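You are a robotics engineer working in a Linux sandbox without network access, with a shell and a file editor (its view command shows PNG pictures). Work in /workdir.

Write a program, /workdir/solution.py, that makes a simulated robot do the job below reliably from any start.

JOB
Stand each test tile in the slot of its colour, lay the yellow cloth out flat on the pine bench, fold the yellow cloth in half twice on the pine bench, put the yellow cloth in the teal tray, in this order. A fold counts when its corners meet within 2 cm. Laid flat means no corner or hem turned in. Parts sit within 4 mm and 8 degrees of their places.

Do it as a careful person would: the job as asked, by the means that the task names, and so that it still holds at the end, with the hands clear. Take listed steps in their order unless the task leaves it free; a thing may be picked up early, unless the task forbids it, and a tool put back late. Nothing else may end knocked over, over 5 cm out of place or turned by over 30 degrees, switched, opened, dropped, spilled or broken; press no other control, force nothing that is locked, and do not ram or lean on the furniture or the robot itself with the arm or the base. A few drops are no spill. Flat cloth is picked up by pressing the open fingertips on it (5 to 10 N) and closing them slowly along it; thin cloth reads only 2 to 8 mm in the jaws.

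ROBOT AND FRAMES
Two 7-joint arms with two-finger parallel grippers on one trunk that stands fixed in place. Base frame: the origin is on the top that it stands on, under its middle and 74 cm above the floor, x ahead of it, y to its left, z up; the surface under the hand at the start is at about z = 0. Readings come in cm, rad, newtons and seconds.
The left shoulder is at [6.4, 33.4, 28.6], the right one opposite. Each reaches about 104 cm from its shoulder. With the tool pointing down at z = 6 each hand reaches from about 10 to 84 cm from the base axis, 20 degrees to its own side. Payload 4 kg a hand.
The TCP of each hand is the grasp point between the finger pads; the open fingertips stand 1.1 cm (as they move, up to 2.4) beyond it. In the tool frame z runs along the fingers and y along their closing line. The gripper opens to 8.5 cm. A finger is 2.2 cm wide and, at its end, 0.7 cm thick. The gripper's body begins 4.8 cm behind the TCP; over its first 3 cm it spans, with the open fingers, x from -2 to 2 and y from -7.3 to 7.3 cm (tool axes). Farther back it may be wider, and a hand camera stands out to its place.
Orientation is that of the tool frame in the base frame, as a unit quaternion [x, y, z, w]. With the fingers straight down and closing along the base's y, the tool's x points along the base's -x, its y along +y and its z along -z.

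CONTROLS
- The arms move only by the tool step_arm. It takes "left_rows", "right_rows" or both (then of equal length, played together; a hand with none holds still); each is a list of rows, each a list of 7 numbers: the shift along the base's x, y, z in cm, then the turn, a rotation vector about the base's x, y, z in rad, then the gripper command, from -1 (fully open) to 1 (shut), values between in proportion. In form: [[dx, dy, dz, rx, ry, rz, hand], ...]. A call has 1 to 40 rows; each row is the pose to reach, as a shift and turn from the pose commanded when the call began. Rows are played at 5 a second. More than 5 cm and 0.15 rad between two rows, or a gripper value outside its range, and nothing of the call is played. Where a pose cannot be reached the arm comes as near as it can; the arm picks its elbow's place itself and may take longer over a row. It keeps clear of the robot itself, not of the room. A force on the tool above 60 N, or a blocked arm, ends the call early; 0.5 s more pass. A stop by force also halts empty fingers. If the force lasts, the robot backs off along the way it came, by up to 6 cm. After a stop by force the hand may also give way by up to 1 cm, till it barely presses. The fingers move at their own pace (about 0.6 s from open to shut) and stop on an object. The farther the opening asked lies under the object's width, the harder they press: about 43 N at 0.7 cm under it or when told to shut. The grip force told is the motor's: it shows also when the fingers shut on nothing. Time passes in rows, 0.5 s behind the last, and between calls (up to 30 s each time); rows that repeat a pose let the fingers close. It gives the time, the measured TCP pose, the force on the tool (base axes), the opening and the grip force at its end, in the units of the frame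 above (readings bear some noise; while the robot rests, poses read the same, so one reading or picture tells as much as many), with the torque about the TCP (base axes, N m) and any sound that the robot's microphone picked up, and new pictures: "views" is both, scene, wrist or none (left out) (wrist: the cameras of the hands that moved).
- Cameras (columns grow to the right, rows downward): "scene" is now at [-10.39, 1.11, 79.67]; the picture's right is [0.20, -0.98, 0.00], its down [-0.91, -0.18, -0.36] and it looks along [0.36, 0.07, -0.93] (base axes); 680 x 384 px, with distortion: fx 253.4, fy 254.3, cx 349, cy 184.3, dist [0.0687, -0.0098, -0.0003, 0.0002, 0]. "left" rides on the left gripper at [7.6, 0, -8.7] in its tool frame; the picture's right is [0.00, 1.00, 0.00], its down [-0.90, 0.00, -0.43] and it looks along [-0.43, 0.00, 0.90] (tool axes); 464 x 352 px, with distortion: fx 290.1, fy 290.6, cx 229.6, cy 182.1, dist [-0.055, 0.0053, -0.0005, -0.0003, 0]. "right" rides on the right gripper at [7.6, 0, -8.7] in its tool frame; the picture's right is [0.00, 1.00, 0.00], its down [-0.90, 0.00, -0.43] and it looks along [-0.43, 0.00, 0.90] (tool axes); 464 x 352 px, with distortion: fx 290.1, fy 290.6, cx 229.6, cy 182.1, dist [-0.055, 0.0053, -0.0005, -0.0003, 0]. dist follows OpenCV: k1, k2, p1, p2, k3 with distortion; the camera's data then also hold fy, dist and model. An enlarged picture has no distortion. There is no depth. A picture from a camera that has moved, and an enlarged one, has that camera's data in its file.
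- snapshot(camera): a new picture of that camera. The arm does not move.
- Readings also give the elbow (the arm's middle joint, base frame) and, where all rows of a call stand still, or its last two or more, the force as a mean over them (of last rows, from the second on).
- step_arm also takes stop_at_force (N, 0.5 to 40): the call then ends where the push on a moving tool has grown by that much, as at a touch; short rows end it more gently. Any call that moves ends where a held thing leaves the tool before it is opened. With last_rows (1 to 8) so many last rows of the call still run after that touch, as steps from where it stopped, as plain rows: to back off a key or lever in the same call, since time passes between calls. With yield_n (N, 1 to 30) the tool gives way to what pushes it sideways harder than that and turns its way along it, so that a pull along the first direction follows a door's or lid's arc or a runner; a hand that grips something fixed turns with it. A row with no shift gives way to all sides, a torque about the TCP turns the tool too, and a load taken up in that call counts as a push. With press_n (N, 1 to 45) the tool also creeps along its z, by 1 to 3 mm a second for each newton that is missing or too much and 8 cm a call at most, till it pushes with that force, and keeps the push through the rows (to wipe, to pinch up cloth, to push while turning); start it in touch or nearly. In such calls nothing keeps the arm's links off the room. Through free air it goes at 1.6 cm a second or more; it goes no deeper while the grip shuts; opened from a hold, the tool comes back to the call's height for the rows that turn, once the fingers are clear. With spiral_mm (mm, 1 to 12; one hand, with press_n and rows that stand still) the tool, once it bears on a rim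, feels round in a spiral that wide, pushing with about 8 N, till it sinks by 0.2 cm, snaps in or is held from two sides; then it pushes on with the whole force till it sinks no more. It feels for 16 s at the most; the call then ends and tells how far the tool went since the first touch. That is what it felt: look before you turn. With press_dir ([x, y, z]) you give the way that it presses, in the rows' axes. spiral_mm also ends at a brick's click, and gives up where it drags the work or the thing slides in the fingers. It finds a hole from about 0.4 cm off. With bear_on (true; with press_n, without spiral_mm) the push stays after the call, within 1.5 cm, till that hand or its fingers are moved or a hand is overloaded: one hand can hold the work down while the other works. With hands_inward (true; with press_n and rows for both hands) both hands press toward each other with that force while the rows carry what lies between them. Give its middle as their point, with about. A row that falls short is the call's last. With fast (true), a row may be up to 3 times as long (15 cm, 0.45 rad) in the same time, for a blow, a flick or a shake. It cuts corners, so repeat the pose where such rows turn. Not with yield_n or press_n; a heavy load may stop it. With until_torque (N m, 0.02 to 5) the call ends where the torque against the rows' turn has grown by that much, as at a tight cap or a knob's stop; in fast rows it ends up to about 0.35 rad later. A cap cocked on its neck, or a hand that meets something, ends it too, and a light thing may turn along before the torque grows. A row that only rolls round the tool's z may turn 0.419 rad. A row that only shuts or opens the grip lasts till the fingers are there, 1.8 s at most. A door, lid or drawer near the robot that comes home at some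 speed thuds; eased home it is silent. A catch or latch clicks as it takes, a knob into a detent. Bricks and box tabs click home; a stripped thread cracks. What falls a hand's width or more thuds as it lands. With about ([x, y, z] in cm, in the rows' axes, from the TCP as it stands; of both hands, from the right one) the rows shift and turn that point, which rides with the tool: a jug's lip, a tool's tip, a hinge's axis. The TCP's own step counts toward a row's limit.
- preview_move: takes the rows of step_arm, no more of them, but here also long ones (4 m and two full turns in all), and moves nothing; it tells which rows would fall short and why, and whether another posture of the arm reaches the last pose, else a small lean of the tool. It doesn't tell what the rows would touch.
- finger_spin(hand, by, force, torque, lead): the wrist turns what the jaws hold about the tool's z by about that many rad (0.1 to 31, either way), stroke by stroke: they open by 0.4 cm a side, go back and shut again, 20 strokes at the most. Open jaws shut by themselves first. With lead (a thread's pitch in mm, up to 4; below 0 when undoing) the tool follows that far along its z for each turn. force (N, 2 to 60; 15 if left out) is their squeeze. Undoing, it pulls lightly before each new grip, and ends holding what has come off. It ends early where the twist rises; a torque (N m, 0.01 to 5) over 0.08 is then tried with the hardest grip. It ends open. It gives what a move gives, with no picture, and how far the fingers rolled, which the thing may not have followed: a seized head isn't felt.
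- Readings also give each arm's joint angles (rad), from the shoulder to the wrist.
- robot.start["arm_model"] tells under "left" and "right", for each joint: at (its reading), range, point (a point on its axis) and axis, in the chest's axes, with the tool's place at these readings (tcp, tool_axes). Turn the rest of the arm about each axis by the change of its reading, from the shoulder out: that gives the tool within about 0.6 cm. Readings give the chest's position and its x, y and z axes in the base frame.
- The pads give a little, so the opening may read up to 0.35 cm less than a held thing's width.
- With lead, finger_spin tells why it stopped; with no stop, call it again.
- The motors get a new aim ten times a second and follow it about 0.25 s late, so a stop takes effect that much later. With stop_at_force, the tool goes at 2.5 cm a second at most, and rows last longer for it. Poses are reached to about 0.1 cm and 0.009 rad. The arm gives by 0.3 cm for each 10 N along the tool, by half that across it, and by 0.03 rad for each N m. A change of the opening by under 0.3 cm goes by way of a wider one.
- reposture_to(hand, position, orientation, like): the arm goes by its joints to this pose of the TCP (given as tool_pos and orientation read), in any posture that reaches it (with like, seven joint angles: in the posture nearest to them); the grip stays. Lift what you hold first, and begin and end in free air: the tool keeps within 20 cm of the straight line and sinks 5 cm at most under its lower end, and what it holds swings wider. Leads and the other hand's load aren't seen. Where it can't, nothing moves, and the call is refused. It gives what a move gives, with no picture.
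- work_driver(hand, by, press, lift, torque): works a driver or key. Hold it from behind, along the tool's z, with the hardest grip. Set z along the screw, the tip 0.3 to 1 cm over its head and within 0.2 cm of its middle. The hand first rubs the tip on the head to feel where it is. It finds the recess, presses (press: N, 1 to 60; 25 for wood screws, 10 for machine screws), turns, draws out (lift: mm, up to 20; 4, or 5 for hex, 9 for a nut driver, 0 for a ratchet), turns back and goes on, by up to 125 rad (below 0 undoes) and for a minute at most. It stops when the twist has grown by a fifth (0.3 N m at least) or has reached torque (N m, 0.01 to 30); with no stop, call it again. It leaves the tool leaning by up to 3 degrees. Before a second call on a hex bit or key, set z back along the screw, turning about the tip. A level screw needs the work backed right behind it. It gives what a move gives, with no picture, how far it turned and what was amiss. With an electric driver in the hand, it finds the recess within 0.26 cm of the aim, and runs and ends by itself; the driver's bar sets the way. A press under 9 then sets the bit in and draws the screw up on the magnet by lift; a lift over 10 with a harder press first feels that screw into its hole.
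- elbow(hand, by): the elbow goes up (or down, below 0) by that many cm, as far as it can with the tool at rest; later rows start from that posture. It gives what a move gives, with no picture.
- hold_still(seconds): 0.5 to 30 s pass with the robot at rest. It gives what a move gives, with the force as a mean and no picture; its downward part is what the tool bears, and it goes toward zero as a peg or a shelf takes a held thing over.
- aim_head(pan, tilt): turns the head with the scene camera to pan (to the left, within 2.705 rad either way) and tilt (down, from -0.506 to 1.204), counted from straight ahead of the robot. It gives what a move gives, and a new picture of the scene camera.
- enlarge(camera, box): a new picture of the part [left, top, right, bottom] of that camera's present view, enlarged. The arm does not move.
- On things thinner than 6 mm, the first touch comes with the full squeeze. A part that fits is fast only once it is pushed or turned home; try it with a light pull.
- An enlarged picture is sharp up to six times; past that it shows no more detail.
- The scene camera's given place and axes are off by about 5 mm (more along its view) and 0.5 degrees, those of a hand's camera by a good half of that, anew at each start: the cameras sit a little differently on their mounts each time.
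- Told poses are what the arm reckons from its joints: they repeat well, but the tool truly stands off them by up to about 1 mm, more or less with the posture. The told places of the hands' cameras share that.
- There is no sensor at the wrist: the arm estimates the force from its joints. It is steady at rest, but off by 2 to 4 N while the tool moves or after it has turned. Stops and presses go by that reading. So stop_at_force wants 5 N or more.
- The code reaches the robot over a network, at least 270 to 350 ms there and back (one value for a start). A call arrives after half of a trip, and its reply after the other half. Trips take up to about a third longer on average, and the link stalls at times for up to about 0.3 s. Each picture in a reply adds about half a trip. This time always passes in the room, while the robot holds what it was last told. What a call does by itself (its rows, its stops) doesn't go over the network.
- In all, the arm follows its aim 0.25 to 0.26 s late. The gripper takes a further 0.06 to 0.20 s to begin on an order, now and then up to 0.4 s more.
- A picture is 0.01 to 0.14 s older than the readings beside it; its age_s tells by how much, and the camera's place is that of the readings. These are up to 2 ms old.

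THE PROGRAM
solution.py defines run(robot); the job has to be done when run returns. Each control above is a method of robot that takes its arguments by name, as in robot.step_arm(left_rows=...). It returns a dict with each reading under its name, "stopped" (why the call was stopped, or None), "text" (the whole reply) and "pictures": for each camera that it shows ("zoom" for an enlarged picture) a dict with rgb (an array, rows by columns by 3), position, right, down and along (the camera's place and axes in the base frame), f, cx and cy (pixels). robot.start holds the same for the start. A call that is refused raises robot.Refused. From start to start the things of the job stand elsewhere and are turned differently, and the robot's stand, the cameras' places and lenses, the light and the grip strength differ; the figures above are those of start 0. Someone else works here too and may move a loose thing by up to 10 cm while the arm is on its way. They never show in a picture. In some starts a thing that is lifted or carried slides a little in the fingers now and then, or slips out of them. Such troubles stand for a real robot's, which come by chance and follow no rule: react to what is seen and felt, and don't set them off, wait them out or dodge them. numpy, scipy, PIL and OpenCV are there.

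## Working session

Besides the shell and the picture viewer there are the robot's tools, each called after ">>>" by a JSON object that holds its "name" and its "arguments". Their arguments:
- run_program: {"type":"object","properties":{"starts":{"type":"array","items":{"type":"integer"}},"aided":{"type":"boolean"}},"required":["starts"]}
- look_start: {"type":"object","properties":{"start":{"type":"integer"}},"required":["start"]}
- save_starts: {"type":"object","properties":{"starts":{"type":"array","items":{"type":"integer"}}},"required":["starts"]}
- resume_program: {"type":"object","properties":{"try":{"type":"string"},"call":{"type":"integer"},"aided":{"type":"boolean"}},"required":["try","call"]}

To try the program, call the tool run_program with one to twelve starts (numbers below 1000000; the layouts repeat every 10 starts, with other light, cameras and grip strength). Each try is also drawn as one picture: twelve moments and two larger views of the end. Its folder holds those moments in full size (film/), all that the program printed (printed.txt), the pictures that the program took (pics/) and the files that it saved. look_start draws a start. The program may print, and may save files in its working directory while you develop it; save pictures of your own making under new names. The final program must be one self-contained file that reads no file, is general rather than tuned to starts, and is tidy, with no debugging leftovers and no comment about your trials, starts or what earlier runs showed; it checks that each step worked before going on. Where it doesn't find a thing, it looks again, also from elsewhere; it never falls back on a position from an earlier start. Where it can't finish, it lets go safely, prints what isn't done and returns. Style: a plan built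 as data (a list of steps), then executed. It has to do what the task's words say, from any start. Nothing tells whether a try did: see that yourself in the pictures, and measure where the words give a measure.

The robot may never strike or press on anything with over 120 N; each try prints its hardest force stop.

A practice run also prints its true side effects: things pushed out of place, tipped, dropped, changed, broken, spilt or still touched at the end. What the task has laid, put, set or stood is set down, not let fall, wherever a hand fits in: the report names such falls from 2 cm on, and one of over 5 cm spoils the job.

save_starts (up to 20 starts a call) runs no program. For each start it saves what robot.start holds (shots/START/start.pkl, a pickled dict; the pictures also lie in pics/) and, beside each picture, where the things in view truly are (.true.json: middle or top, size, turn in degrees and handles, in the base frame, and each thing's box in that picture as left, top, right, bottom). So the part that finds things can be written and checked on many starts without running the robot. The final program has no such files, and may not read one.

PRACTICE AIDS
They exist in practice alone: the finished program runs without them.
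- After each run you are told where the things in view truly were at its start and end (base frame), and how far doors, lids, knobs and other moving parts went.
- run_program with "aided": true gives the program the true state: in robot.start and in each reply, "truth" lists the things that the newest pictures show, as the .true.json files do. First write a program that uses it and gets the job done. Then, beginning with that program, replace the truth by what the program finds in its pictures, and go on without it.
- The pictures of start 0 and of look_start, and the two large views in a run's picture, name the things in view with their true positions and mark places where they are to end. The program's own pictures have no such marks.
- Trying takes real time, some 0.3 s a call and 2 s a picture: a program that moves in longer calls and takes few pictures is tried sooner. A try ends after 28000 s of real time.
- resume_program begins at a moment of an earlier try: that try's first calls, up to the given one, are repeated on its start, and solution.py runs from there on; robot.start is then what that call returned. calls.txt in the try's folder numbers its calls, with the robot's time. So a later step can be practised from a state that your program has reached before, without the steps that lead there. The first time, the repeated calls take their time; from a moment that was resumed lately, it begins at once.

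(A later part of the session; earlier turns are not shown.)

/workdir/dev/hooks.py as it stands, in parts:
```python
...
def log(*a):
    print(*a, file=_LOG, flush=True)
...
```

View /workdir/tmp/m.png

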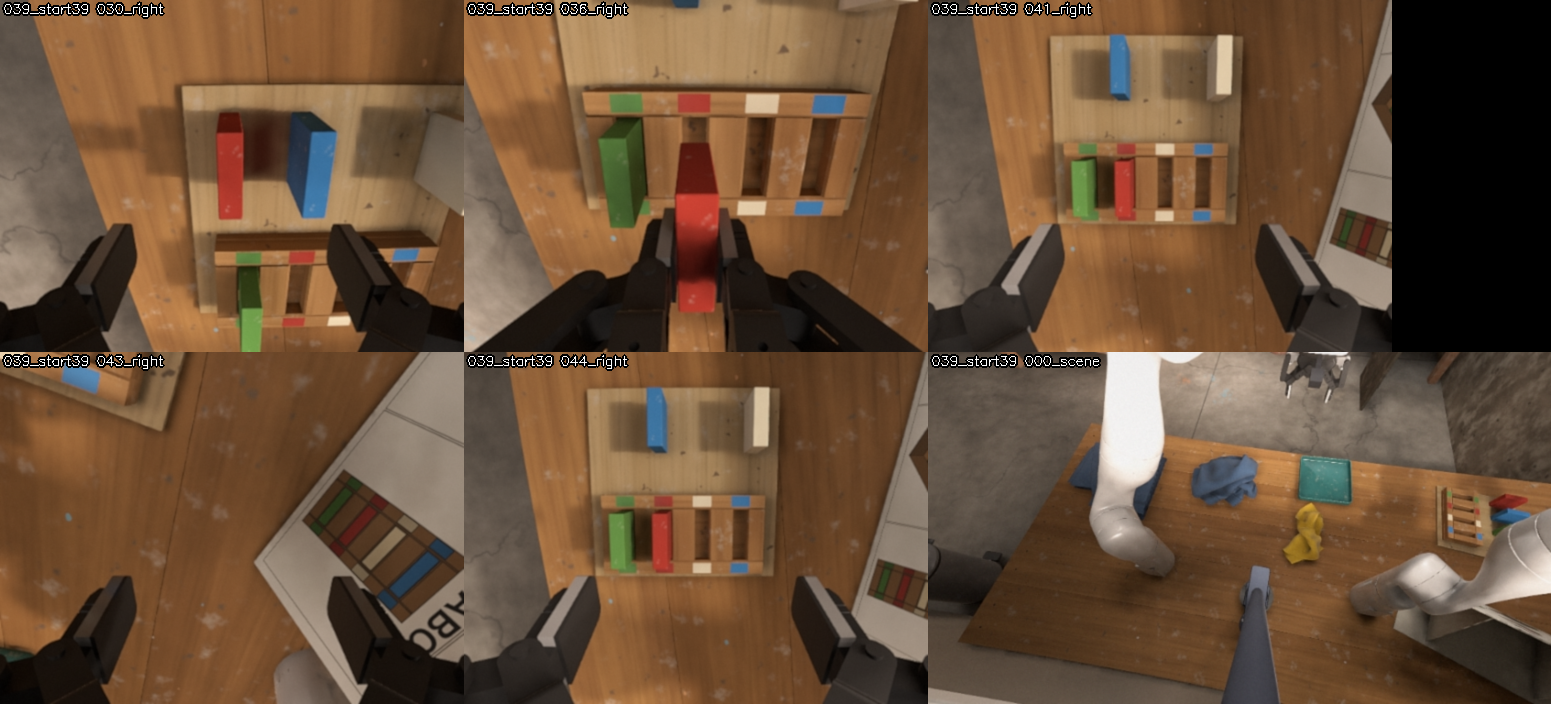

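```bash
cd /workdir; cat > dev/p2.py <<'E'
# every fold-2 pinch: gather of top and bottom layer
import re,sys,glob,numpy as np
sys.path.insert(0,'dev'); from f4 import parse
np.set_printoptions(suppress=True,linewidth=200)
for f in sorted(sum((glob.glob('runs/%s_*'%a) for a in sys.argv[1:]),[])):
    L=open(f+'/log.txt').read().split('\n'); res=[i for i,l in enumerate(L) if l.startswith('RES') and 'FAILED' not in l and 'dropped' not in l and 'raise' not in l]+[len(L)-1]
    for a,b in zip(res,res[1:]):
        if not L[a].startswith('RES fold1'): continue
        P=[p for p in map(parse,L[a:b]) if p]; pins=[i for i,p in enumerate(P) if p[3]=='pinch']
        for n,(i,j,k) in enumerate(zip(pins[::3],pins[1::3],pins[2::3])):
            c,H,hs,_,_=P[i]; side=H[0,:2]-H[1,:2]; span=np.linalg.norm(side); side/=span; ax=np.array([side[1],-side[0]]); O=H[1,:2]
            if span>12: break
            loc=lambda c:np.c_[(c[:,:2]-O)@ax,(c[:,:2]-O)@side,c[:,2]]
            c0=loc(c)
            if n==0:
                fr=np.flatnonzero(c0[:,0]>0); bk=np.flatnonzero(c0[:,0]<0)
                if len(fr)!=2: break
                fr=fr[np.argsort(c0[fr,2]-0.01*c0[fr,1])]; bk=np.array([[q for q in bk if (q-p)%2][0] for p in fr]) if (fr[0]-fr[1])%2 else bk
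            g=lambda c:[(c0[fr[m],0]-loc(c)[fr[m],0],loc(c)[bk[m],0]-c0[bk[m],0]) for m in (0,1)]
            G=np.round(g(P[j][0]),1); G2=np.round(g(P[k][0]),1)
            print(f[5:].replace('start',''),n,'R%s>%s L%s'%(P[j][2][1][2],P[k][2][1][2],P[k][2][0][2]),'F%s>%s'%(hs[1][3],P[j][2][1][3]),'z%.2f'%P[j][1][1,2],'open %s'%hs[1][2],'bot',G[0].tolist(),'top',G[1].tolist(),'| up',G2.sum(1).round(1).tolist(),'hem b/t %.1f/%.1f'%tuple((c0[fr[m],1]+c0[bk[m],1])/2 for m in (0,1)),'mid %.1f/%.1f'%tuple((c0[fr[m],0]+c0[bk[m],0])/2 for m in (0,1)), L[b][14:28] if k==pins[-1] else '')
E
python3 dev/p2.py 036 038 039
```

```text
036_12 0 R0.87>0.37 L0.25 F2>13 z0.33 open 4.96 bot [2.0, 1.8] top [2.0, 1.9] | up [5.8, 6.3] hem b/t -1.3/-2.2 mid 0.3/0.3 9 spread 1.3 B
036_13 0 R0.31>0.27 L0.31 F4>14 z0.16 open 5.03 bot [2.6, 1.8] top [2.7, 1.9] | up [4.1, 4.5] hem b/t -1.4/-2.3 mid 0.9/0.3 0 spread 2.4 B
036_13 0 R0.27>0.23 L0.35 F3>13 z0.18 open 5.03 bot [2.1, 1.9] top [2.1, 2.5] | up [3.9, 5.1] hem b/t -2.1/-2.2 mid 0.7/1.2 6 spread 10.5 
036_14 0 R0.55>0.20 L0.23 F-0>10 z0.14 open 4.99 bot [1.2, 0.7] top [2.0, 1.6] | up [2.8, 4.2] hem b/t -0.7/-2.3 mid 0.9/0.1 9 spread 12.6 
036_14 0 R0.55>0.20 L0.23 F-0>8 z0.15 open 5.03 bot [1.1, 2.1] top [1.8, 2.1] | up [3.0, 3.5] hem b/t -0.3/-2.3 mid 1.6/0.5 4 spread 8.6 B
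036_15 0 R0.40>0.20 L0.00 F1>12 z0.21 open 5.04 bot [3.2, 2.2] top [2.1, 2.0] | up [5.6, 3.6] hem b/t -2.5/-1.8 mid 1.4/-0.3 
036_15 1 R0.48>0.28 L0.20 F1>9 z0.21 open 5.04 bot [1.4, 3.4] top [1.9, 3.8] | up [5.9, 6.0] hem b/t -2.9/-1.6 mid 1.4/0.6 9 spread 7.8 B
036_16 0 R0.44>0.40 L0.24 F-1>9 z0.23 open 5.04 bot [2.4, 2.0] top [2.4, 2.4] | up [4.8, 5.8] hem b/t -1.9/-2.6 mid 0.6/0.4 2 spread 2.8 B
036_18 0 R0.45>0.19 L0.19 F-1>11 z0.19 open 5.04 bot [1.9, 1.8] top [2.2, 1.8] | up [2.1, 3.7] hem b/t -1.3/-2.3 mid 0.2/0.4 5 spread 9.1 B
036_19 0 R0.36>0.36 L0.23 F-4>9 z0.20 open 5.01 bot [1.9, 1.6] top [2.0, 1.9] | up [3.8, 4.2] hem b/t -1.9/-2.4 mid 0.2/0.4 4 spread 3.0 B
036_19 0 R0.33>0.33 L0.33 F-2>11 z0.19 open 4.97 bot [2.2, 1.9] top [2.1, 1.8] | up [4.1, 4.3] hem b/t -1.9/-2.3 mid 0.6/-0.0 5 spread 3.6 B
036_20 0 R0.51>0.51 L0.23 F1>9 z0.19 open 5.03 bot [2.1, 1.7] top [2.3, 1.9] | up [3.8, 4.3] hem b/t -1.4/-2.3 mid 0.1/0.2 4 spread 3.4 B
036_20 0 R0.27>0.27 L0.23 F2>11 z0.20 open 4.99 bot [1.9, 2.3] top [2.4, 2.8] | up [4.5, 5.8] hem b/t -2.4/-2.2 mid -0.6/0.8 1 spread 2.9 B
036_21 0 R0.31>0.31 L0.25 F0>8 z0.24 open 4.99 bot [1.7, 1.8] top [1.9, 2.0] | up [3.9, 4.3] hem b/t -1.4/-2.1 mid 0.2/0.3 1 spread 2.3 B
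036_22 0 R0.56>0.56 L0.20 F-0>10 z0.19 open 4.96 bot [1.9, 1.6] top [2.0, 1.3] | up [3.7, 3.3] hem b/t -0.9/-1.8 mid -0.0/0.5 1 spread 3.0 B
036_23 0 R0.39>0.20 L0.25 F1>10 z0.20 open 4.96 bot [1.8, 2.2] top [1.8, 2.5] | up [3.9, 4.4] hem b/t -2.1/-2.5 mid 0.2/-0.3 9 spread 10.0 
036_23 0 R0.53>0.28 L0.20 F-0>11 z0.20 open 5.01 bot [1.8, 2.0] top [3.1, 2.6] | up [4.7, 7.4] hem b/t -1.7/-2.5 mid 0.4/0.1 4 spread 2.4 B
038_25 0 R0.20>0.20 L0.20 F0>11 z0.14 open 5.04 bot [1.4, 1.4] top [1.9, 2.1] | up [2.2, 3.7] hem b/t -2.2/-2.3 mid 0.5/-0.2 
038_25 1 R1.44>0.20 L0.20 F3>2 z0.22 open 5.04 bot [2.1, 2.0] top [2.1, 1.9] | up [2.8, 3.8] hem b/t -2.2/-2.4 mid 0.1/-0.2 
038_25 2 R0.24>0.24 L0.20 F1>9 z0.16 open 5.00 bot [1.9, 2.0] top [1.9, 1.8] | up [4.1, 3.9] hem b/t -2.1/-2.3 mid -0.1/-0.2 
038_25 3 R0.43>0.20 L0.20 F2>11 z0.18 open 5.04 bot [2.1, 1.4] top [1.8, 2.0] | up [3.1, 3.5] hem b/t -2.5/-2.5 mid -0.0/-0.1 
038_25 4 R0.43>0.24 L0.24 F1>9 z0.24 open 5.04 bot [2.0, 0.8] top [2.0, 1.2] | up [2.7, 3.3] hem b/t -2.8/-2.5 mid 0.4/-0.1 
038_25 5 R0.24>0.24 L0.20 F1>11 z0.24 open 5.04 bot [1.6, 1.0] top [1.6, 1.4] | up [2.6, 3.3] hem b/t -2.8/-2.6 mid 0.6/-0.1 8 spread 26.8 
038_25 0 R0.20>0.20 L0.20 F0>9 z0.17 open 5.04 bot [1.2, 1.4] top [2.0, 1.9] | up [2.2, 3.4] hem b/t -2.2/-2.2 mid 0.4/-0.1 6 spread 27.6 
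038_27 0 R0.43>0.35 L0.19 F3>13 z0.17 open 5.00 bot [2.6, 2.2] top [2.5, 1.6] | up [5.6, 4.7] hem b/t -2.8/-2.4 mid -1.1/0.4 9 spread 3.6 B
038_28 0 R0.48>0.48 L0.19 F0>11 z0.20 open 4.42 bot [1.7, 1.9] top [1.8, 2.0] | up [4.1, 4.3] hem b/t -2.0/-2.3 mid -0.2/-0.3 4 spread 1.8 B
038_29 0 R0.20>0.20 L0.28 F-2>7 z0.21 open 5.00 bot [0.9, 1.0] top [1.3, 1.8] | up [1.7, 3.2] hem b/t -2.1/-2.2 mid 0.0/-0.3 
038_29 1 R0.48>0.20 L0.32 F-4>9 z0.22 open 5.04 bot [1.7, 2.3] top [1.7, 2.1] | up [3.6, 6.1] hem b/t -1.9/-2.2 mid -0.2/-0.3 
038_29 2 R0.48>0.48 L0.36 F-2>7 z0.21 open 5.04 bot [1.5, 2.0] top [1.7, 2.0] | up [3.7, 3.6] hem b/t -2.2/-3.1 mid -0.0/1.2 9 spread 1.6 B
038_30 0 R0.57>0.21 L0.23 F0>14 z0.15 open 4.99 bot [0.7, 0.8] top [3.3, 2.1] | up [1.2, 4.5] hem b/t -2.2/-2.3 mid 0.0/0.0 
038_30 1 R0.23>0.21 L0.23 F-2>12 z0.15 open 4.99 bot [1.4, 2.5] top [1.1, 2.2] | up [3.4, 3.0] hem b/t -2.2/-2.3 mid 0.0/-0.2 
038_30 2 R0.52>0.21 L0.29 F1>12 z0.17 open 5.04 bot [1.7, 1.9] top [1.7, 1.9] | up [3.8, 5.9] hem b/t -2.1/-2.2 mid -0.0/-0.5 1 spread 27.2 
038_31 0 R0.56>0.28 L0.24 F1>11 z0.21 open 4.48 bot [1.7, 1.9] top [2.0, 2.1] | up [4.0, 4.5] hem b/t -2.3/-2.4 mid -0.1/-0.2 1 spread 1.7 B
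038_32 0 R0.39>0.39 L0.37 F-1>11 z0.21 open 4.44 bot [1.9, 2.1] top [2.1, 2.0] | up [4.1, 4.1] hem b/t -2.1/-2.3 mid -0.0/0.1 7 spread 1.2 B
038_33 0 R0.19>0.19 L0.19 F2>9 z0.13 open 5.06 bot [1.5, 1.7] top [4.0, 1.7] | up [2.3, 6.2] hem b/t -2.2/-2.1 mid -0.2/0.3 1 spread 27.6 
038_35 0 R0.56>0.19 L0.19 F0>11 z0.18 open 5.05 bot [1.3, 1.7] top [2.6, 1.9] | up [2.2, 7.0] hem b/t -1.8/-2.3 mid -0.3/-0.0 
038_35 1 R0.87>0.28 L0.15 F0>14 z0.19 open 5.05 bot [2.1, 2.7] top [1.7, 2.7] | up [4.5, 5.1] hem b/t -1.1/-2.7 mid 1.1/-0.3 4 spread 4.2 B
039_37 0 R0.27>0.27 L0.23 F1>11 z0.23 open 4.45 bot [1.6, 1.9] top [2.1, 2.3] | up [3.6, 4.6] hem b/t -2.2/-2.2 mid -0.3/-0.2 7 spread 1.5 B
039_38 0 R0.20>0.20 L0.32 F2>10 z0.18 open 4.41 bot [1.2, 2.0] top [1.8, 2.1] | up [3.2, 3.9] hem b/t -2.5/-2.5 mid 0.0/-0.6 
039_38 1 R0.41>0.23 L0.20 F1>8 z0.19 open 4.44 bot [1.1, 1.9] top [1.1, 1.8] | up [3.7, 3.5] hem b/t -2.3/-2.4 mid 0.0/-0.6 
039_38 2 R0.32>0.32 L0.29 F2>11 z0.17 open 4.44 bot [0.9, 1.5] top [1.1, 2.1] | up [2.4, 3.4] hem b/t -2.3/-2.4 mid 0.7/-0.6 7 spread 2.2 B
039_40 0 R0.32>0.28 L0.28 F0>14 z0.19 open 4.36 bot [1.4, 1.7] top [2.1, 2.2] | up [2.8, 4.0] hem b/t -2.2/-2.4 mid 0.2/-0.1 6 spread 1.9 B
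039_41 0 R0.19>0.19 L0.29 F-0>7 z0.18 open 4.45 bot [0.8, 2.4] top [1.5, 2.7] | up [2.9, 4.3] hem b/t -1.9/-2.1 mid -0.3/0.1 
039_41 1 R0.19>0.19 L0.32 F-0>10 z0.20 open 4.40 bot [0.5, 0.5] top [0.8, 0.9] | up [0.9, 1.8] hem b/t -2.1/-2.3 mid -0.1/-0.1 
039_41 2 R0.29>0.29 L0.29 F1>12 z0.18 open 4.45 bot [1.9, 1.5] top [1.7, 1.9] | up [3.2, 3.1] hem b/t -1.8/-2.2 mid -0.2/-0.1 1 spread 1.1 B
039_42 0 R0.19>0.19 L0.19 F2>11 z0.19 open 4.49 bot [1.9, 2.8] top [2.0, 4.1] | up [4.7, 7.3] hem b/t -2.3/-2.2 mid -0.1/-0.2 2 spread 24.2 
039_43 0 R0.36>0.24 L0.27 F-2>7 z0.22 open 4.44 bot [1.8, 1.9] top [2.0, 1.9] | up [4.1, 4.1] hem b/t -2.3/-2.3 mid -0.4/-0.3 
039_43 1 R0.27>0.27 L0.24 F-1>10 z0.21 open 4.41 bot [1.4, 1.1] top [1.6, 1.7] | up [2.6, 3.2] hem b/t -2.5/-2.2 mid 0.0/-0.3 8 spread 2.3 B
039_44 0 R0.29>0.29 L0.33 F2>11 z0.15 open 4.45 bot [2.0, 1.8] top [2.3, 2.2] | up [4.3, 5.0] hem b/t -2.1/-2.2 mid 0.5/-0.2 8 spread 1.4 B
039_45 0 R0.20>0.20 L0.36 F1>13 z0.15 open 4.44 bot [0.7, 0.7] top [1.7, 2.3] | up [1.4, 3.8] hem b/t -2.4/-2.5 mid 0.1/-0.1 
039_45 1 R0.20>0.20 L0.29 F-0>10 z0.15 open 4.39 bot [0.8, 0.9] top [1.4, 1.1] | up [1.9, 2.4] hem b/t -2.3/-2.5 mid 0.0/0.2 
039_45 2 R0.40>0.20 L0.32 F-1>11 z0.17 open 4.44 bot [0.9, 1.8] top [1.2, 1.7] | up [2.2, 2.7] hem b/t -2.2/-2.4 mid -0.1/-0.1 
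039_45 3 R0.36>0.24 L0.29 F-0>11 z0.19 open 4.37 bot [1.7, 2.0] top [1.6, 1.6] | up [3.9, 3.4] hem b/t -2.3/-2.4 mid -0.1/-0.1 
039_45 4 R0.29>0.29 L0.29 F0>14 z0.17 open 4.44 bot [1.7, 1.9] top [1.7, 1.9] | up [4.0, 3.9] hem b/t -2.3/-2.3 mid -0.1/-0.1 9 spread 1.6 B
039_46 0 R0.28>0.24 L0.32 F0>11 z0.19 open 4.36 bot [1.7, 3.0] top [1.9, 3.3] | up [4.3, 4.9] hem b/t -2.3/-2.2 mid 0.1/-0.3 
039_46 1 R0.24>0.24 L0.28 F0>10 z0.17 open 4.44 bot [1.7, 2.3] top [1.7, 2.4] | up [4.2, 4.3] hem b/t -2.3/-2.2 mid 0.1/-0.2 
039_46 2 R0.36>0.28 L0.32 F-0>10 z0.18 open 4.36 bot [1.9, 1.7] top [1.8, 1.6] | up [3.8, 3.7] hem b/t -2.5/-2.3 mid -0.0/-0.3 9 spread 4.8 B
039_47 0 R0.44>0.44 L0.28 F4>13 z0.20 open 4.44 bot [1.9, 1.8] top [1.8, 1.7] | up [3.6, 3.7] hem b/t -2.1/-2.4 mid 0.0/0.1 3 spread 1.1 B
```

```bash
cd /workdir; python3 dev/f4.py fold2 runs/039_start{38,43,46,40,45,37,44,47,41} | cut -c1-150; grep -h "RES fold2\|RES stow" runs/039_start*/log.txt | cut -c1-200
```

```text
## 039_start38 fold2 654.7 spread 2.2 BO BI span 10.0
   pinc 4.41/4.44 z0.3 F2/2 [[12.6,-2.1,0.3],[13.8,-2.1,0.1],[-12.4,-2.5,0.1],[-13.9,-2.7,0.1]] 
   pinc 0.29/0.32 z0.2 F12/11 [[11.6,-1.6,0.3],[12.9,-1.5,0.1],[-10.8,-3.1,0.1],[-11.7,-3.4,0.2]] 
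   pinc 0.29/0.32 z1.9 F-0/-1 [[11.4,-2.4,0.3],[12.9,-2.3,0.1],[-10.8,-2.4,0.1],[-11.7,-2.7,0.1]] 
   carr 0.29/0.29 z15.1 F-0/-1 [[1.8,-3.2,4.1],[0.0,-3.9,2.6],[-0.7,-2.1,4.4],[-2.6,-3.2,4.1]] 
   carr 0.29/0.32 z0.9 F-1/-1 [[-10.2,-3.9,0.1],[-12.2,-4.0,0.1],[-11.4,-2.2,0.2],[-11.9,-2.8,0.8]] 
   rele 1.57/1.59 z6.0 F0/-0 [[-14.7,-4.1,0.1],[-16.7,-4.3,0.2],[-16.0,-2.4,0.2],[-16.4,-3.0,0.6]] 
## 039_start43 fold2 422.8 spread 2.3 BO BI span 10.0
   pinc 4.41/4.41 z0.3 F1/-1 [[12.7,-2.1,0.2],[12.6,-2.3,0.1],[-12.6,-2.6,0.1],[-13.2,-2.4,0.2]] 
   pinc 0.24/0.27 z0.2 F9/10 [[10.9,-2.8,0.2],[11.0,-3.1,0.1],[-11.7,-2.2,0.1],[-11.8,-2.1,0.2]] 
   pinc 0.24/0.27 z1.9 F-2/-3 [[11.0,-2.6,0.2],[11.1,-2.9,0.1],[-11.6,-2.0,0.1],[-11.7,-2.0,0.2]] 
   carr 0.24/0.27 z15.1 F-1/-2 [[0.8,-1.8,3.6],[0.6,-2.1,3.3],[-2.1,-0.4,2.8],[-2.2,-2.2,4.0]] 
   carr 0.27/0.33 z1.0 F2/-1 [[-10.5,-2.1,0.1],[-11.6,-2.2,0.1],[-12.7,-1.1,0.1],[-11.9,-2.1,0.2]] 
   rele 1.56/1.59 z5.9 F-1/-2 [[-15.1,-2.3,0.1],[-16.2,-2.4,0.1],[-17.2,-1.3,0.1],[-16.0,-2.5,0.4]] 
## 039_start46 fold2 618.9 spread 4.8 BO BI span 9.8
   pinc 4.40/4.36 z0.3 F1/-0 [[12.8,-2.3,0.5],[13.5,-2.4,0.2],[-13.5,-2.5,0.1],[-13.4,-2.3,0.4]] 
   pinc 0.36/0.36 z0.2 F11/10 [[11.0,-2.4,0.4],[11.7,-2.5,0.2],[-11.8,-2.9,0.1],[-11.7,-2.7,0.4]] 
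   pinc 0.32/0.28 z2.0 F-4/1 [[11.0,-2.4,0.3],[11.6,-2.5,0.1],[-11.7,-2.8,0.1],[-11.5,-2.5,0.4]] 
   carr 0.28/0.28 z15.1 F-1/-0 [[1.2,-1.8,3.5],[-0.9,3.0,2.6],[-1.8,-3.1,3.4],[-2.0,-2.6,3.9]] 
   carr 0.32/0.28 z0.9 F-1/0 [[-11.0,-2.5,0.1],[-11.5,1.7,0.1],[-11.9,-3.1,0.2],[-11.7,-2.7,0.5]] 
   rele 1.60/1.60 z6.0 F-3/1 [[-15.6,-2.4,0.1],[-16.1,1.8,0.1],[-16.4,-3.0,0.2],[-16.2,-2.6,0.5]] 
## 039_start40 fold2 274.6 spread 1.9 BO BI span 9.9
   pinc 4.40/4.36 z0.3 F2/0 [[13.6,-2.6,0.2],[13.7,-2.2,0.1],[-13.3,-2.2,0.4],[-13.9,-2.2,0.6]] 
   pinc 0.36/0.32 z0.2 F13/14 [[11.6,-2.3,0.1],[12.3,-1.9,0.1],[-11.5,-3.0,0.6],[-11.6,-3.1,0.8]] 
   pinc 0.28/0.28 z1.8 F-0/-1 [[11.8,-2.4,0.2],[12.4,-1.9,0.1],[-11.7,-2.4,0.5],[-11.8,-2.5,0.6]] 
   carr 0.28/0.28 z15.2 F1/-4 [[1.5,-3.0,3.7],[0.0,-2.5,2.9],[-2.4,-2.3,3.5],[-3.2,-2.9,3.9]] 
   carr 0.32/0.28 z0.9 F1/-1 [[-9.2,-4.0,0.1],[-10.5,-3.4,0.2],[-12.1,-2.5,0.6],[-12.0,-2.8,0.6]] 
   rele 1.59/1.56 z5.9 F1/-2 [[-12.9,-4.5,0.1],[-14.3,-3.9,0.3],[-14.0,-3.7,1.2],[-12.8,-4.9,0.8]] 
## 039_start45 fold2 639.9 spread 1.6 BO BI span 9.8
   pinc 4.44/4.44 z0.4 F4/0 [[13.3,-2.0,0.2],[13.5,-2.4,0.1],[-13.7,-2.3,0.1],[-13.5,-2.6,0.1]] 
   pinc 0.36/0.29 z0.2 F14/14 [[11.5,-2.5,0.2],[11.8,-2.9,0.1],[-11.8,-2.8,0.1],[-11.6,-3.1,0.1]] 
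   pinc 0.29/0.29 z1.8 F2/0 [[11.1,-2.8,0.2],[11.4,-3.3,0.1],[-11.9,-2.3,0.1],[-11.8,-2.6,0.1]] 
   carr 0.29/0.29 z15.2 F1/1 [[-0.7,-2.5,3.7],[-0.8,-3.2,3.0],[-2.0,-2.3,2.8],[-1.8,-3.4,4.0]] 
   carr 0.29/0.32 z1.0 F1/1 [[-11.0,-3.2,0.1],[-12.0,-3.2,0.2],[-12.6,-2.6,0.2],[-11.8,-3.2,0.3]] 
   rele 1.60/1.63 z5.9 F1/-1 [[-15.7,-3.1,0.1],[-16.7,-3.2,0.1],[-17.2,-2.6,0.2],[-16.3,-3.2,0.4]] 
## 039_start37 fold2 296.7 spread 1.5 BO BI span 10.0
   pinc 4.41/4.45 z0.3 F-4/1 [[13.6,-2.2,0.2],[13.3,-2.2,0.1],[-13.8,-2.2,0.1],[-14.0,-2.2,0.2]] 
   pinc 0.46/0.27 z0.2 F9/11 [[11.4,-2.9,0.1],[11.6,-2.9,0.1],[-12.0,-2.3,0.1],[-11.9,-2.6,0.2]] 
   pinc 0.23/0.27 z1.9 F-4/0 [[11.2,-3.1,0.1],[11.4,-3.0,0.1],[-12.0,-2.0,0.1],[-11.8,-2.3,0.2]] 
   carr 0.23/0.27 z15.2 F-3/-1 [[0.1,-2.7,3.3],[0.3,-1.9,2.9],[-2.8,-1.8,2.9],[-2.9,-3.2,4.1]] 
   carr 0.23/0.27 z1.0 F-4/3 [[-11.0,-3.2,0.1],[-12.0,-2.8,0.2],[-12.3,-2.4,0.3],[-11.6,-3.1,0.6]] 
   rele 1.63/1.56 z6.0 F-3/1 [[-15.9,-2.7,0.2],[-16.9,-2.3,0.2],[-17.2,-1.9,0.2],[-16.5,-2.6,0.6]] 
## 039_start44 fold2 334.8 spread 1.4 BO BI span 9.9
   pinc 4.32/4.45 z0.4 F-2/2 [[13.6,-2.4,0.2],[14.1,-2.4,0.1],[-13.2,-1.8,0.1],[-14.0,-2.0,0.1]] 
   pinc 0.36/0.29 z0.1 F12/11 [[11.3,-3.1,0.1],[12.2,-3.1,0.1],[-11.3,-2.3,0.1],[-11.7,-2.6,0.1]] 
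   pinc 0.33/0.29 z2.0 F-2/1 [[11.0,-3.0,0.2],[11.8,-3.1,0.1],[-11.2,-2.4,0.1],[-11.6,-2.7,0.1]] 
   carr 0.33/0.29 z15.1 F-2/1 [[-0.1,-1.6,3.4],[-0.3,-2.8,2.9],[-1.3,-2.2,3.6],[-2.5,-3.0,4.5]] 
   carr 0.33/0.33 z0.9 F1/3 [[-10.8,-2.8,0.1],[-12.2,-2.7,0.1],[-11.9,-2.4,0.2],[-11.8,-2.9,0.2]] 
   rele 1.64/1.60 z5.9 F1/0 [[-15.3,-2.8,0.1],[-16.7,-2.7,0.1],[-16.3,-2.4,0.2],[-16.3,-2.9,0.2]] 
## 039_start47 fold2 513.3 spread 1.1 BO BI span 10.2
   pinc 4.44/4.44 z0.3 F-1/4 [[13.5,-2.2,1.3],[13.4,-1.6,1.0],[-13.3,-2.5,0.1],[-13.3,-2.5,1.0]] 
   pinc 0.32/0.44 z0.2 F12/13 [[11.6,-2.2,1.3],[11.5,-1.7,0.9],[-11.6,-2.7,0.1],[-11.6,-2.6,1.1]] 
   pinc 0.28/0.44 z2.0 F-3/4 [[11.5,-2.4,1.2],[11.4,-1.8,0.9],[-11.8,-2.5,0.1],[-11.7,-2.5,1.0]] 
   carr 0.28/0.44 z15.2 F-1/-0 [[0.2,-2.2,3.0],[0.2,-1.6,2.8],[-1.1,-2.2,2.9],[-2.5,-2.2,3.7]] 
   carr 0.28/0.44 z0.9 F-1/1 [[-11.7,-2.6,0.1],[-12.2,-2.3,0.1],[-12.1,-2.7,0.1],[-11.8,-2.7,1.1]] 
   rele 1.56/1.64 z5.9 F-1/1 [[-16.3,-2.5,0.1],[-16.7,-2.2,0.1],[-16.7,-2.6,0.1],[-16.4,-2.6,1.1]] 
## 039_start41 fold2 378.1 spread 1.1 BO BI span 9.9
   pinc 4.45/4.45 z0.4 F2/1 [[12.7,-2.3,0.7],[13.6,-1.8,0.1],[-14.0,-1.8,0.1],[-13.0,-2.1,0.2]] 
   pinc 0.32/0.29 z0.2 F12/12 [[11.1,-2.8,0.7],[11.7,-2.6,0.1],[-12.5,-2.8,0.1],[-11.1,-3.0,0.1]] 
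   pinc 0.29/0.29 z1.9 F-0/-1 [[11.0,-3.0,0.8],[11.5,-2.9,0.1],[-12.9,-2.1,0.1],[-11.6,-2.4,0.3]] 
   carr 0.29/0.29 z15.1 F-2/0 [[1.7,-2.6,3.6],[0.9,-2.2,3.1],[-0.8,-3.7,3.7],[-1.2,-3.6,5.2]] 
   carr 0.29/0.29 z1.0 F-3/3 [[-10.9,-3.1,0.1],[-11.8,-2.7,0.1],[-12.0,-3.6,0.1],[-11.2,-3.4,0.6]] 
   rele 1.57/1.63 z6.0 F0/-2 [[-15.6,-2.9,0.1],[-16.4,-2.5,0.1],[-16.6,-3.4,0.1],[-15.8,-3.2,0.6]] 
RES fold2 296.7 spread 1.5 BO BI TI TO [[0.7, -0.3, 0.2], [-0.3, 0.1, 0.2], [-0.6, 0.5, 0.2], [0.1, -0.2, 0.6]]
RES stow FAILED Askew('the fingers do not get hold of the folded cloth')
RES stow 391.0 spread 1.8 BO BI TI TO [[0.4, 0.1, 0.1], [-0.6, 0.4, 0.2], [-0.6, 0.2, 0.4], [0.8, -0.6, 0.6]] corners off tray middle [-26.7  -8.7]
RES fold2 FAILED Askew('the cloth does not lie square')
RES fold2 654.7 spread 2.2 BO BI TI TO [[1.2, -0.7, 0.1], [-0.8, -0.8, 0.2], [0.0, 1.1, 0.2], [-0.5, 0.5, 0.6]]
RES fold2 FAILED Askew('the cloth does not lie square')
RES fold2 274.6 spread 1.9 BO BI TI TO [[0.6, -0.2, 0.1], [-0.8, 0.4, 0.3], [-0.5, 0.6, 1.2], [0.7, -0.6, 0.8]]
RES fold2 378.1 spread 1.1 BO BI TI TO [[0.5, 0.1, 0.1], [-0.3, 0.5, 0.1], [-0.5, -0.4, 0.1], [0.3, -0.2, 0.6]]
RES stow 432.8 spread 1.3 BO BI TI TO [[0.2, 0.5, 0.5], [0.1, 0.5, 0.6], [-0.4, -0.6, 0.7], [0.1, -0.4, 0.8]] corners off tray middle [-7.7 -6.8]
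RES fold2 FAILED Askew('the cloth does not lie square')
RES fold2 284.2 spread 24.2 BO BI TI TO [[9.0, -7.1, 0.3], [8.7, -7.7, 0.1], [-9.5, 8.3, 0.1], [-8.1, 6.6, 0.3]]
RES fold2 422.8 spread 2.3 BO BI TI TO [[1.0, -0.2, 0.1], [-0.1, -0.3, 0.1], [-1.1, 0.8, 0.1], [0.1, -0.4, 0.4]]
RES stow 474.6 spread 2.3 BO BI TI TO [[0.8, -0.2, 0.5], [-0.1, -0.3, 0.5], [-1.1, 1.0, 0.5], [0.5, -0.6, 0.9]] corners off tray middle [-7.5 -6.1]
RES fold2 334.8 spread 1.4 BO BI TI TO [[0.9, -0.1, 0.1], [-0.5, 0.0, 0.1], [-0.1, 0.3, 0.2], [-0.1, -0.2, 0.2]]
RES stow 395.6 spread 0.5 BO BI TI TO [[0.3, 0.0, 0.5], [-0.2, -0.2, 0.5], [0.1, 0.2, 0.6], [-0.2, 0.0, 0.7]] corners off tray middle [-7.4 -7.1]
RES fold2 639.9 spread 1.6 BO BI TI TO [[0.8, -0.1, 0.1], [-0.2, -0.2, 0.1], [-0.7, 0.4, 0.2], [0.2, -0.2, 0.4]]
RES stow FAILED Trouble('time cap')
RES stow 691.4 spread 0.8 BO BI TI TO [[0.5, -0.0, 0.5], [-0.2, -0.1, 0.6], [-0.3, 0.2, 0.7], [0.0, -0.1, 0.8]] corners off tray middle [-7.2 -7.1]
RES fold2 618.9 spread 4.8 BO BI TI TO [[0.5, -0.8, 0.1], [-0.0, 3.4, 0.1], [-0.3, -1.4, 0.2], [-0.1, -1.0, 0.5]]
RES stow 669.6 spread 4.5 BO BI TI TO [[0.2, -0.8, 0.5], [0.1, 3.1, 0.6], [-0.1, -1.4, 0.6], [-0.3, -0.8, 1.0]] corners off tray middle [-7.2 -6.2]
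RES fold2 513.3 spread 1.1 BO BI TI TO [[0.2, -0.0, 0.1], [-0.2, 0.3, 0.1], [-0.2, -0.1, 0.1], [0.1, -0.1, 1.1]]
RES stow 564.2 spread 1.1 BO BI TI TO [[0.3, -0.1, 0.5], [-0.1, 0.2, 0.5], [-0.1, -0.1, 0.5], [-0.0, 0.1, 1.5]] corners off tray middle [-7.5 -6.8]
```

```bash
cd /workdir; awk '/RES fold2/{f=1} /RES stow/{if(f&&c++>0)exit} f' runs/039_start37/log.txt | cut -c1-250 | head -50; for s in 41 43 44 45 46 47; do grep "scoop" runs/039_start$s/log.txt | grep "stow" | cut -c1-140; done
```

```text
RES fold2 296.7 spread 1.5 BO BI TI TO [[0.7, -0.3, 0.2], [-0.3, 0.1, 0.2], [-0.6, 0.5, 0.2], [0.1, -0.2, 0.6]]
#87 298.9 find/look l[42.91, 14.77, 22.04, 4.27, 0.01, 0.0] g3.95 F-4 r[34.0, -11.12, 41.17, 1.58, -0.0, 0.3] g8.51 F1 [[19.4, -23.9, 0.2], [20.4, -24.3, 0.2], [19.8, -24.2, 0.6], [19.1, -23.5, 0.2]] 
== cloth 14 t 298.9 [ 26.3 -17.2] [14.6 14.4] misfit [0.77 0.07] open 0.27 sides [1.1, 0.7, 1.1, 0.5] diag 0.6 1.5 z [0.2, 0.2, 0.6, 0.2]
#88 302.3 find/look l[43.03, 11.91, 22.02, 4.21, -0.0, -0.0] g3.95 F-3 r[45.98, -37.58, 41.08, 1.57, 0.0, 0.3] g8.51 F2 [[19.4, -23.9, 0.2], [20.4, -24.3, 0.2], [19.8, -24.2, 0.6], [19.1, -23.5, 0.2]] 
== tray [ 46.8 -43.7] 0.0 [18.8 19. ] [46.7, -43.6, 1.3] 90.0
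#89 306.8 slide_tray/hover l[42.99, 12.04, 22.03, 4.21, -0.0, -0.0] g3.95 F-3 r[46.78, -34.38, 10.54, 3.14, 0.0, 0.0] g3.46 F2  
#90 308.8 return_tray/slide_tray r[46.79, -34.39, 0.93, 3.14, 0.0, 0.0] g3.46 F2  
      moved teal tray [46.7, -43.6, 1.3] -> [46.7, -43.8, 1.3] 90.0 0
#91 310.2 return_tray/slide_tray r[46.83, -34.49, 1.06, 3.14, -0.01, 0.0] g0.27 F1  
      moved teal tray [46.7, -43.8, 1.3] -> [47.9, -17.2, 1.3] 90.0 0
#92 313.7 return_tray/slide_tray r[48.06, -7.83, 1.1, 3.14, 0.0, 0.0] g0.27 F3  
#93 316.1 slide_tray/let_go r[48.08, -7.91, 9.96, 3.14, -0.0, 0.0] g2.47 F-0  
#94 319.3 find/look l[43.06, 14.85, 21.97, 4.21, -0.0, -0.0] g3.95 F-3 r[39.96, -17.17, 41.13, 3.15, -0.29, -0.0] g8.51 F2 [[19.4, -23.9, 0.2], [20.4, -24.3, 0.2], [19.8, -24.2, 0.6], [19.1, -23.5, 0.2]] 
== tray [ 48.   -17.33] 0.0 [18.8 18.8] [47.9, -17.2, 1.3] 90.0
#95 322.6 find/look l[42.95, 14.81, 21.95, 4.21, 0.01, 0.0] g3.95 F-2 r[29.74, -12.95, 41.14, 2.36, -0.22, 0.22] g8.51 F1 [[19.4, -23.9, 0.2], [20.4, -24.3, 0.2], [19.8, -24.2, 0.6], [19.1, -23.5, 0.2]] 
== cloth 15 t 322.6 [ 26.3 -17.3] [14.6 14.3] misfit [0.73 0.05] open 0.27 sides [1.1, 0.7, 1.1, 0.5] diag 0.6 1.5 z [0.2, 0.2, 0.6, 0.2]
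#96 325.9 hover/unwind  
      REPO [0.0, 0.2, -0.2, 1.9, -0.1, 1.2, -1.8] [14.0, -33.0, 70.0] [0.3, 0.3, 0.0, 1.6, 0.0, 1.3, -2.0] [32.7, -22.4, 22.0, 1.6, 0.2, -0.1, 8.5]
#97 329.3 stow/hover l[32.74, -12.19, 8.24, 4.71, 0.2, 0.3] g2.96 F-2 r[32.7, -22.41, 8.21, 1.58, 0.2, -0.04] g3.00 F1  
#98 331.5 stow/scoop l[32.74, -12.17, 0.61, 4.71, 0.2, 0.3] g2.96 F-4 r[32.68, -22.43, 0.43, 1.57, 0.2, -0.05] g3.00 F2 [[19.4, -23.9, 0.2], [20.4, -24.3, 0.2], [19.9, -24.2, 0.6], [19.1, -23.5, 0.3]] 
#99 334.9 stow/scoop l[31.19, -12.34, 1.14, 4.71, 0.2, 0.3] g0.19 F1 r[31.25, -22.46, 0.62, 1.57, 0.2, -0.06] g0.00 F0 [[17.6, -23.1, 0.2], [18.6, -23.6, 0.1], [18.1, -23.5, 0.6], [17.3, -22.7, 0.2]] 
#100 338.2 stow/let_go l[31.1, -12.11, 9.75, 4.71, 0.2, 0.3] g3.95 F-3 r[31.22, -22.47, 10.02, 1.57, 0.2, -0.05] g3.99 F-1  
#101 341.5 find/look l[43.01, 14.73, 22.01, 4.27, 0.0, 0.0] g3.95 F-4 r[46.01, -11.2, 41.06, 1.57, 0.0, 0.31] g8.51 F1 [[17.5, -22.5, 0.2], [18.4, -23.1, 0.1], [17.9, -22.9, 0.6], [17.2, -22.1, 0.3]] 
== tray [ 48.   -17.24] 0.0 [18.8 18.8] [47.9, -17.2, 1.3] 90.0
#102 344.1 find/look l[42.99, 14.71, 21.97, 4.26, -0.0, -0.0] g3.95 F-3 r[33.96, -11.24, 41.14, 1.57, -0.0, 0.3] g8.51 F2 [[17.5, -22.5, 0.2], [18.4, -23.1, 0.1], [17.9, -22.9, 0.6], [17.2, -22.1, 0.3]] 
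== cloth 16 t 344.1 [ 25.  -16.7] [14.6 14.4] misfit [0.83 0.09] open 0.28 sides [1.1, 0.7, 1.1, 0.5] diag 0.7 1.6 z [0.2, 0.1, 0.6, 0.3]
#103 347.9 stow/hover l[31.97, -12.26, 8.2, 4.62, 0.23, 0.29] g3.04 F-2 r[30.85, -22.53, 8.28, 1.47, 0.19, -0.07] g3.00 F-2  
#104 350.1 stow/scoop l[31.95, -12.13, 0.66, 4.6, 0.24, 0.27] g3.04 F-3 r[30.86, -22.5, 0.42, 1.47, 0.19, -0.07] g3.00 F3 [[17.5, -22.5, 0.2], [18.4, -23.1, 0.1], [17.9, -22.9, 0.6], [17.2, -22.1, 0.3]] 
#105 353.5 stow/scoop l[30.39, -12.1, 1.02, 4.61, 0.23, 0.28] g0.19 F-0 r[29.47, -22.33, 0.52, 1.47, 0.2, -0.07] g0.00 F-1 [[16.6, -21.9, 0.2], [17.5, -22.5, 0.1], [17.0, -22.3, 0.5], [16.3, -21.5, 0.2]] 
#106 355.9 stow/let_go l[30.43, -12.04, 9.85, 4.61, 0.22, 0.27] g3.99 F-3 r[29.41, -22.36, 10.04, 1.47, 0.19, -0.07] g3.99 F0  
#107 359.3 find/look l[42.99, 14.8, 22.0, 4.27, 0.0, 0.0] g3.99 F-4 r[46.0, -11.19, 41.12, 1.57, 0.0, 0.3] g8.51 F0 [[18.0, -23.2, 0.2], [18.9, -23.7, 0.1], [18.8, -23.9, 0.6], [18.0, -23.1, 0.3]] 
== tray [ 48.   -17.21] 0.0 [18.8 18.8] [47.9, -17.2, 1.3] 90.0
#108 361.9 find/look l[43.01, 15.34, 22.0, 4.27, -0.0, 0.0] g3.99 F-4 r[34.03, -10.6, 41.16, 1.57, 0.0, 0.3] g8.51 F1 [[18.0, -23.2, 0.2], [18.9, -23.7, 0.1], [18.8, -23.9, 0.6], [18.0, -23.1, 0.3]] 
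== cloth 17 t 361.9 [ 25.2 -17. ] [14.4 14. ] misfit [0.64 0.05] open 0.26 sides [1.0, 0.5, 1.2, 0.1] diag 1.1 1.1 z [0.2, 0.1, 0.6, 0.3]
#109 365.2 stow/hover l[31.5, -12.01, 8.2, 4.71, 0.2, 0.3] g3.00 F-2 r[31.48, -21.98, 8.21, 1.57, 0.2, -0.05] g3.04 F-0  
#110 367.3 stow/scoop l[31.51, -12.02, 0.63, 4.71, 0.2, 0.3] g3.00 F-1 r[31.49, -22.05, 0.43, 1.58, 0.2, -0.05] g3.00 F2 [[18.0, -23.2, 0.2], [18.9, -23.7, 0.1], [18.8, -23.9, 0.6], [18.0, -23.1, 0.3]] 
#111 370.7 stow/scoop l[29.96, -12.04, 0.88, 4.71, 0.2, 0.3] g0.23 F-3 r[30.01, -21.97, 0.59, 1.57, 0.2, -0.05] g0.00 F0 [[17.6, -23.3, 0.2], [18.6, -23.8, 0.1], [18.3, -24.0, 0.6], [17.5, -23.2, 0.3]] 
#112 373.3 stow/let_go l[29.99, -11.98, 10.03, 4.71, 0.2, 0.3] g4.03 F-3 r[30.04, -21.95, 9.98, 1.57, 0.2, -0.05] g3.99 F0  
#113 376.7 find/look l[42.95, 14.69, 22.0, 4.27, 0.0, 0.0] g4.03 F-4 r[45.95, -11.23, 41.15, 1.57, 0.0, 0.3] g8.51 F2 [[19.2, -24.3, 0.2], [20.1, -24.6, 0.1], [20.4, -25.2, 0.6], [19.2, -24.2, 0.4]] 
== tray [ 48.   -17.16] 0.0 [18.8 18.6] [47.9, -17.2, 1.3] 90.0
#114 379.3 find/look l[43.0, 14.92, 21.92, 4.27, -0.01, 0.0] g4.03 F-3 r[34.05, -10.96, 41.13, 1.57, -0.0, 0.3] g8.51 F-1 [[19.2, -24.3, 0.2], [20.1, -24.6, 0.1], [20.4, -25.2, 0.6], [19.2, -24.2, 0.4]] 
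== cloth 18 t 379.3 [ 25.9 -17.5] [14.8 14.4] misfit [0.92 0.07] open 0.27 sides [1.0, 0.8, 1.6, 0.2] diag 1.6 1.0 z [0.2, 0.1, 0.6, 0.4]
#115 383.1 stow/hover l[31.99, -11.67, 8.28, 4.8, 0.18, 0.32] g3.04 F-2 r[32.83, -22.08, 8.24, 1.66, 0.2, -0.03] g3.00 F2  
#116 385.2 stow/scoop l[31.97, -11.78, 0.62, 4.8, 0.17, 0.32] g3.04 F-1 r[32.91, -22.13, 0.43, 1.66, 0.21, -0.03] g3.00 F2 [[19.2, -24.3, 0.2], [20.1, -24.6, 0.1], [20.4, -25.2, 0.6], [19.2, -24.2, 0.4]] 
#117 388.6 stow/scoop l[30.43, -11.88, 0.83, 4.8, 0.17, 0.31] g0.23 F-2 r[31.39, -22.23, 0.55, 1.66, 0.21, -0.03] g0.00 F0 [[18.8, -24.2, 0.2], [19.8, -24.6, 0.1], [19.7, -25.1, 0.6], [18.8, -24.2, 0.3]] 
#118 391.0 stow/let_go l[30.4, -11.78, 10.06, 4.8, 0.17, 0.31] g4.03 F-4 r[31.38, -22.27, 9.94, 1.66, 0.21, -0.03] g3.99 F0  
RES stow FAILED Askew('the fingers do not get hold of the folded cloth')
#120 416.0 stow/scoop l[32.46, -26.3, 0.73, 4.73, 0.2, 0.3] g3.04 F-2 r[32.56, -36.65, 0.41, 1.58, 0.2, -0.05] g3.01 F2 [[19.5, -38.4, 0.1],
#121 420.0 stow/scoop l[30.97, -26.27, 0.75, 4.72, 0.2, 0.3] g0.32 F-2 r[31.15, -36.73, 0.64, 1.58, 0.2, -0.05] g0.24 F2 [[19.4, -39.5, 0.1]
#140 459.3 stow/scoop l[33.53, -8.93, 0.68, 4.71, 0.2, 0.3] g2.97 F1 r[33.51, -19.02, 0.42, 1.57, 0.2, -0.06] g3.00 F1 [[20.4, -20.8, 0.1], 
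#141 462.8 stow/scoop l[31.91, -8.94, 1.01, 4.72, 0.2, 0.3] g0.39 F4 r[32.03, -19.13, 0.63, 1.57, 0.2, -0.04] g0.21 F-0 [[19.9, -20.8, 0.1],
#113 379.7 stow/scoop l[32.25, -27.31, 0.65, 4.78, 0.18, 0.31] g3.04 F-0 r[32.8, -37.52, 0.43, 1.63, 0.2, -0.04] g2.96 F2 [[19.5, -39.7, 0.1
#114 383.1 stow/scoop l[30.66, -27.47, 0.8, 4.77, 0.18, 0.31] g0.40 F-2 r[31.43, -37.63, 0.67, 1.63, 0.2, -0.04] g0.29 F3 [[19.3, -40.2, 0.1
#195 679.6 stow/scoop l[32.8, -12.91, 0.69, 4.71, 0.2, 0.3] g3.00 F2 r[32.84, -23.09, 0.43, 1.58, 0.2, -0.05] g2.95 F0 [[20.0, -25.1, 0.3], 
#196 683.1 stow/scoop l[31.41, -12.89, 0.88, 4.71, 0.2, 0.3] g0.29 F4 r[31.38, -23.05, 0.74, 1.57, 0.2, -0.05] g0.32 F3 [[19.6, -24.9, 0.3],
#213 654.3 stow/scoop l[32.6, -13.64, 0.67, 4.74, 0.19, 0.31] g2.96 F3 r[32.76, -23.88, 0.41, 1.59, 0.2, -0.04] g3.00 F1 [[19.8, -26.1, 0.2]
#214 657.8 stow/scoop l[31.0, -13.66, 0.94, 4.74, 0.19, 0.31] g0.24 F1 r[31.36, -23.89, 0.7, 1.59, 0.2, -0.05] g0.20 F2 [[19.8, -26.4, 0.2],
#165 549.1 stow/scoop l[32.72, -11.98, 0.7, 4.71, 0.2, 0.3] g3.04 F1 r[32.69, -22.0, 0.4, 1.58, 0.2, -0.05] g3.00 F1 [[19.5, -23.6, 0.1], [1
#166 552.6 stow/scoop l[31.21, -11.92, 0.81, 4.71, 0.2, 0.3] g0.28 F-1 r[31.39, -21.98, 0.82, 1.57, 0.19, -0.05] g0.36 F6 [[19.2, -23.8, 0.1
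```

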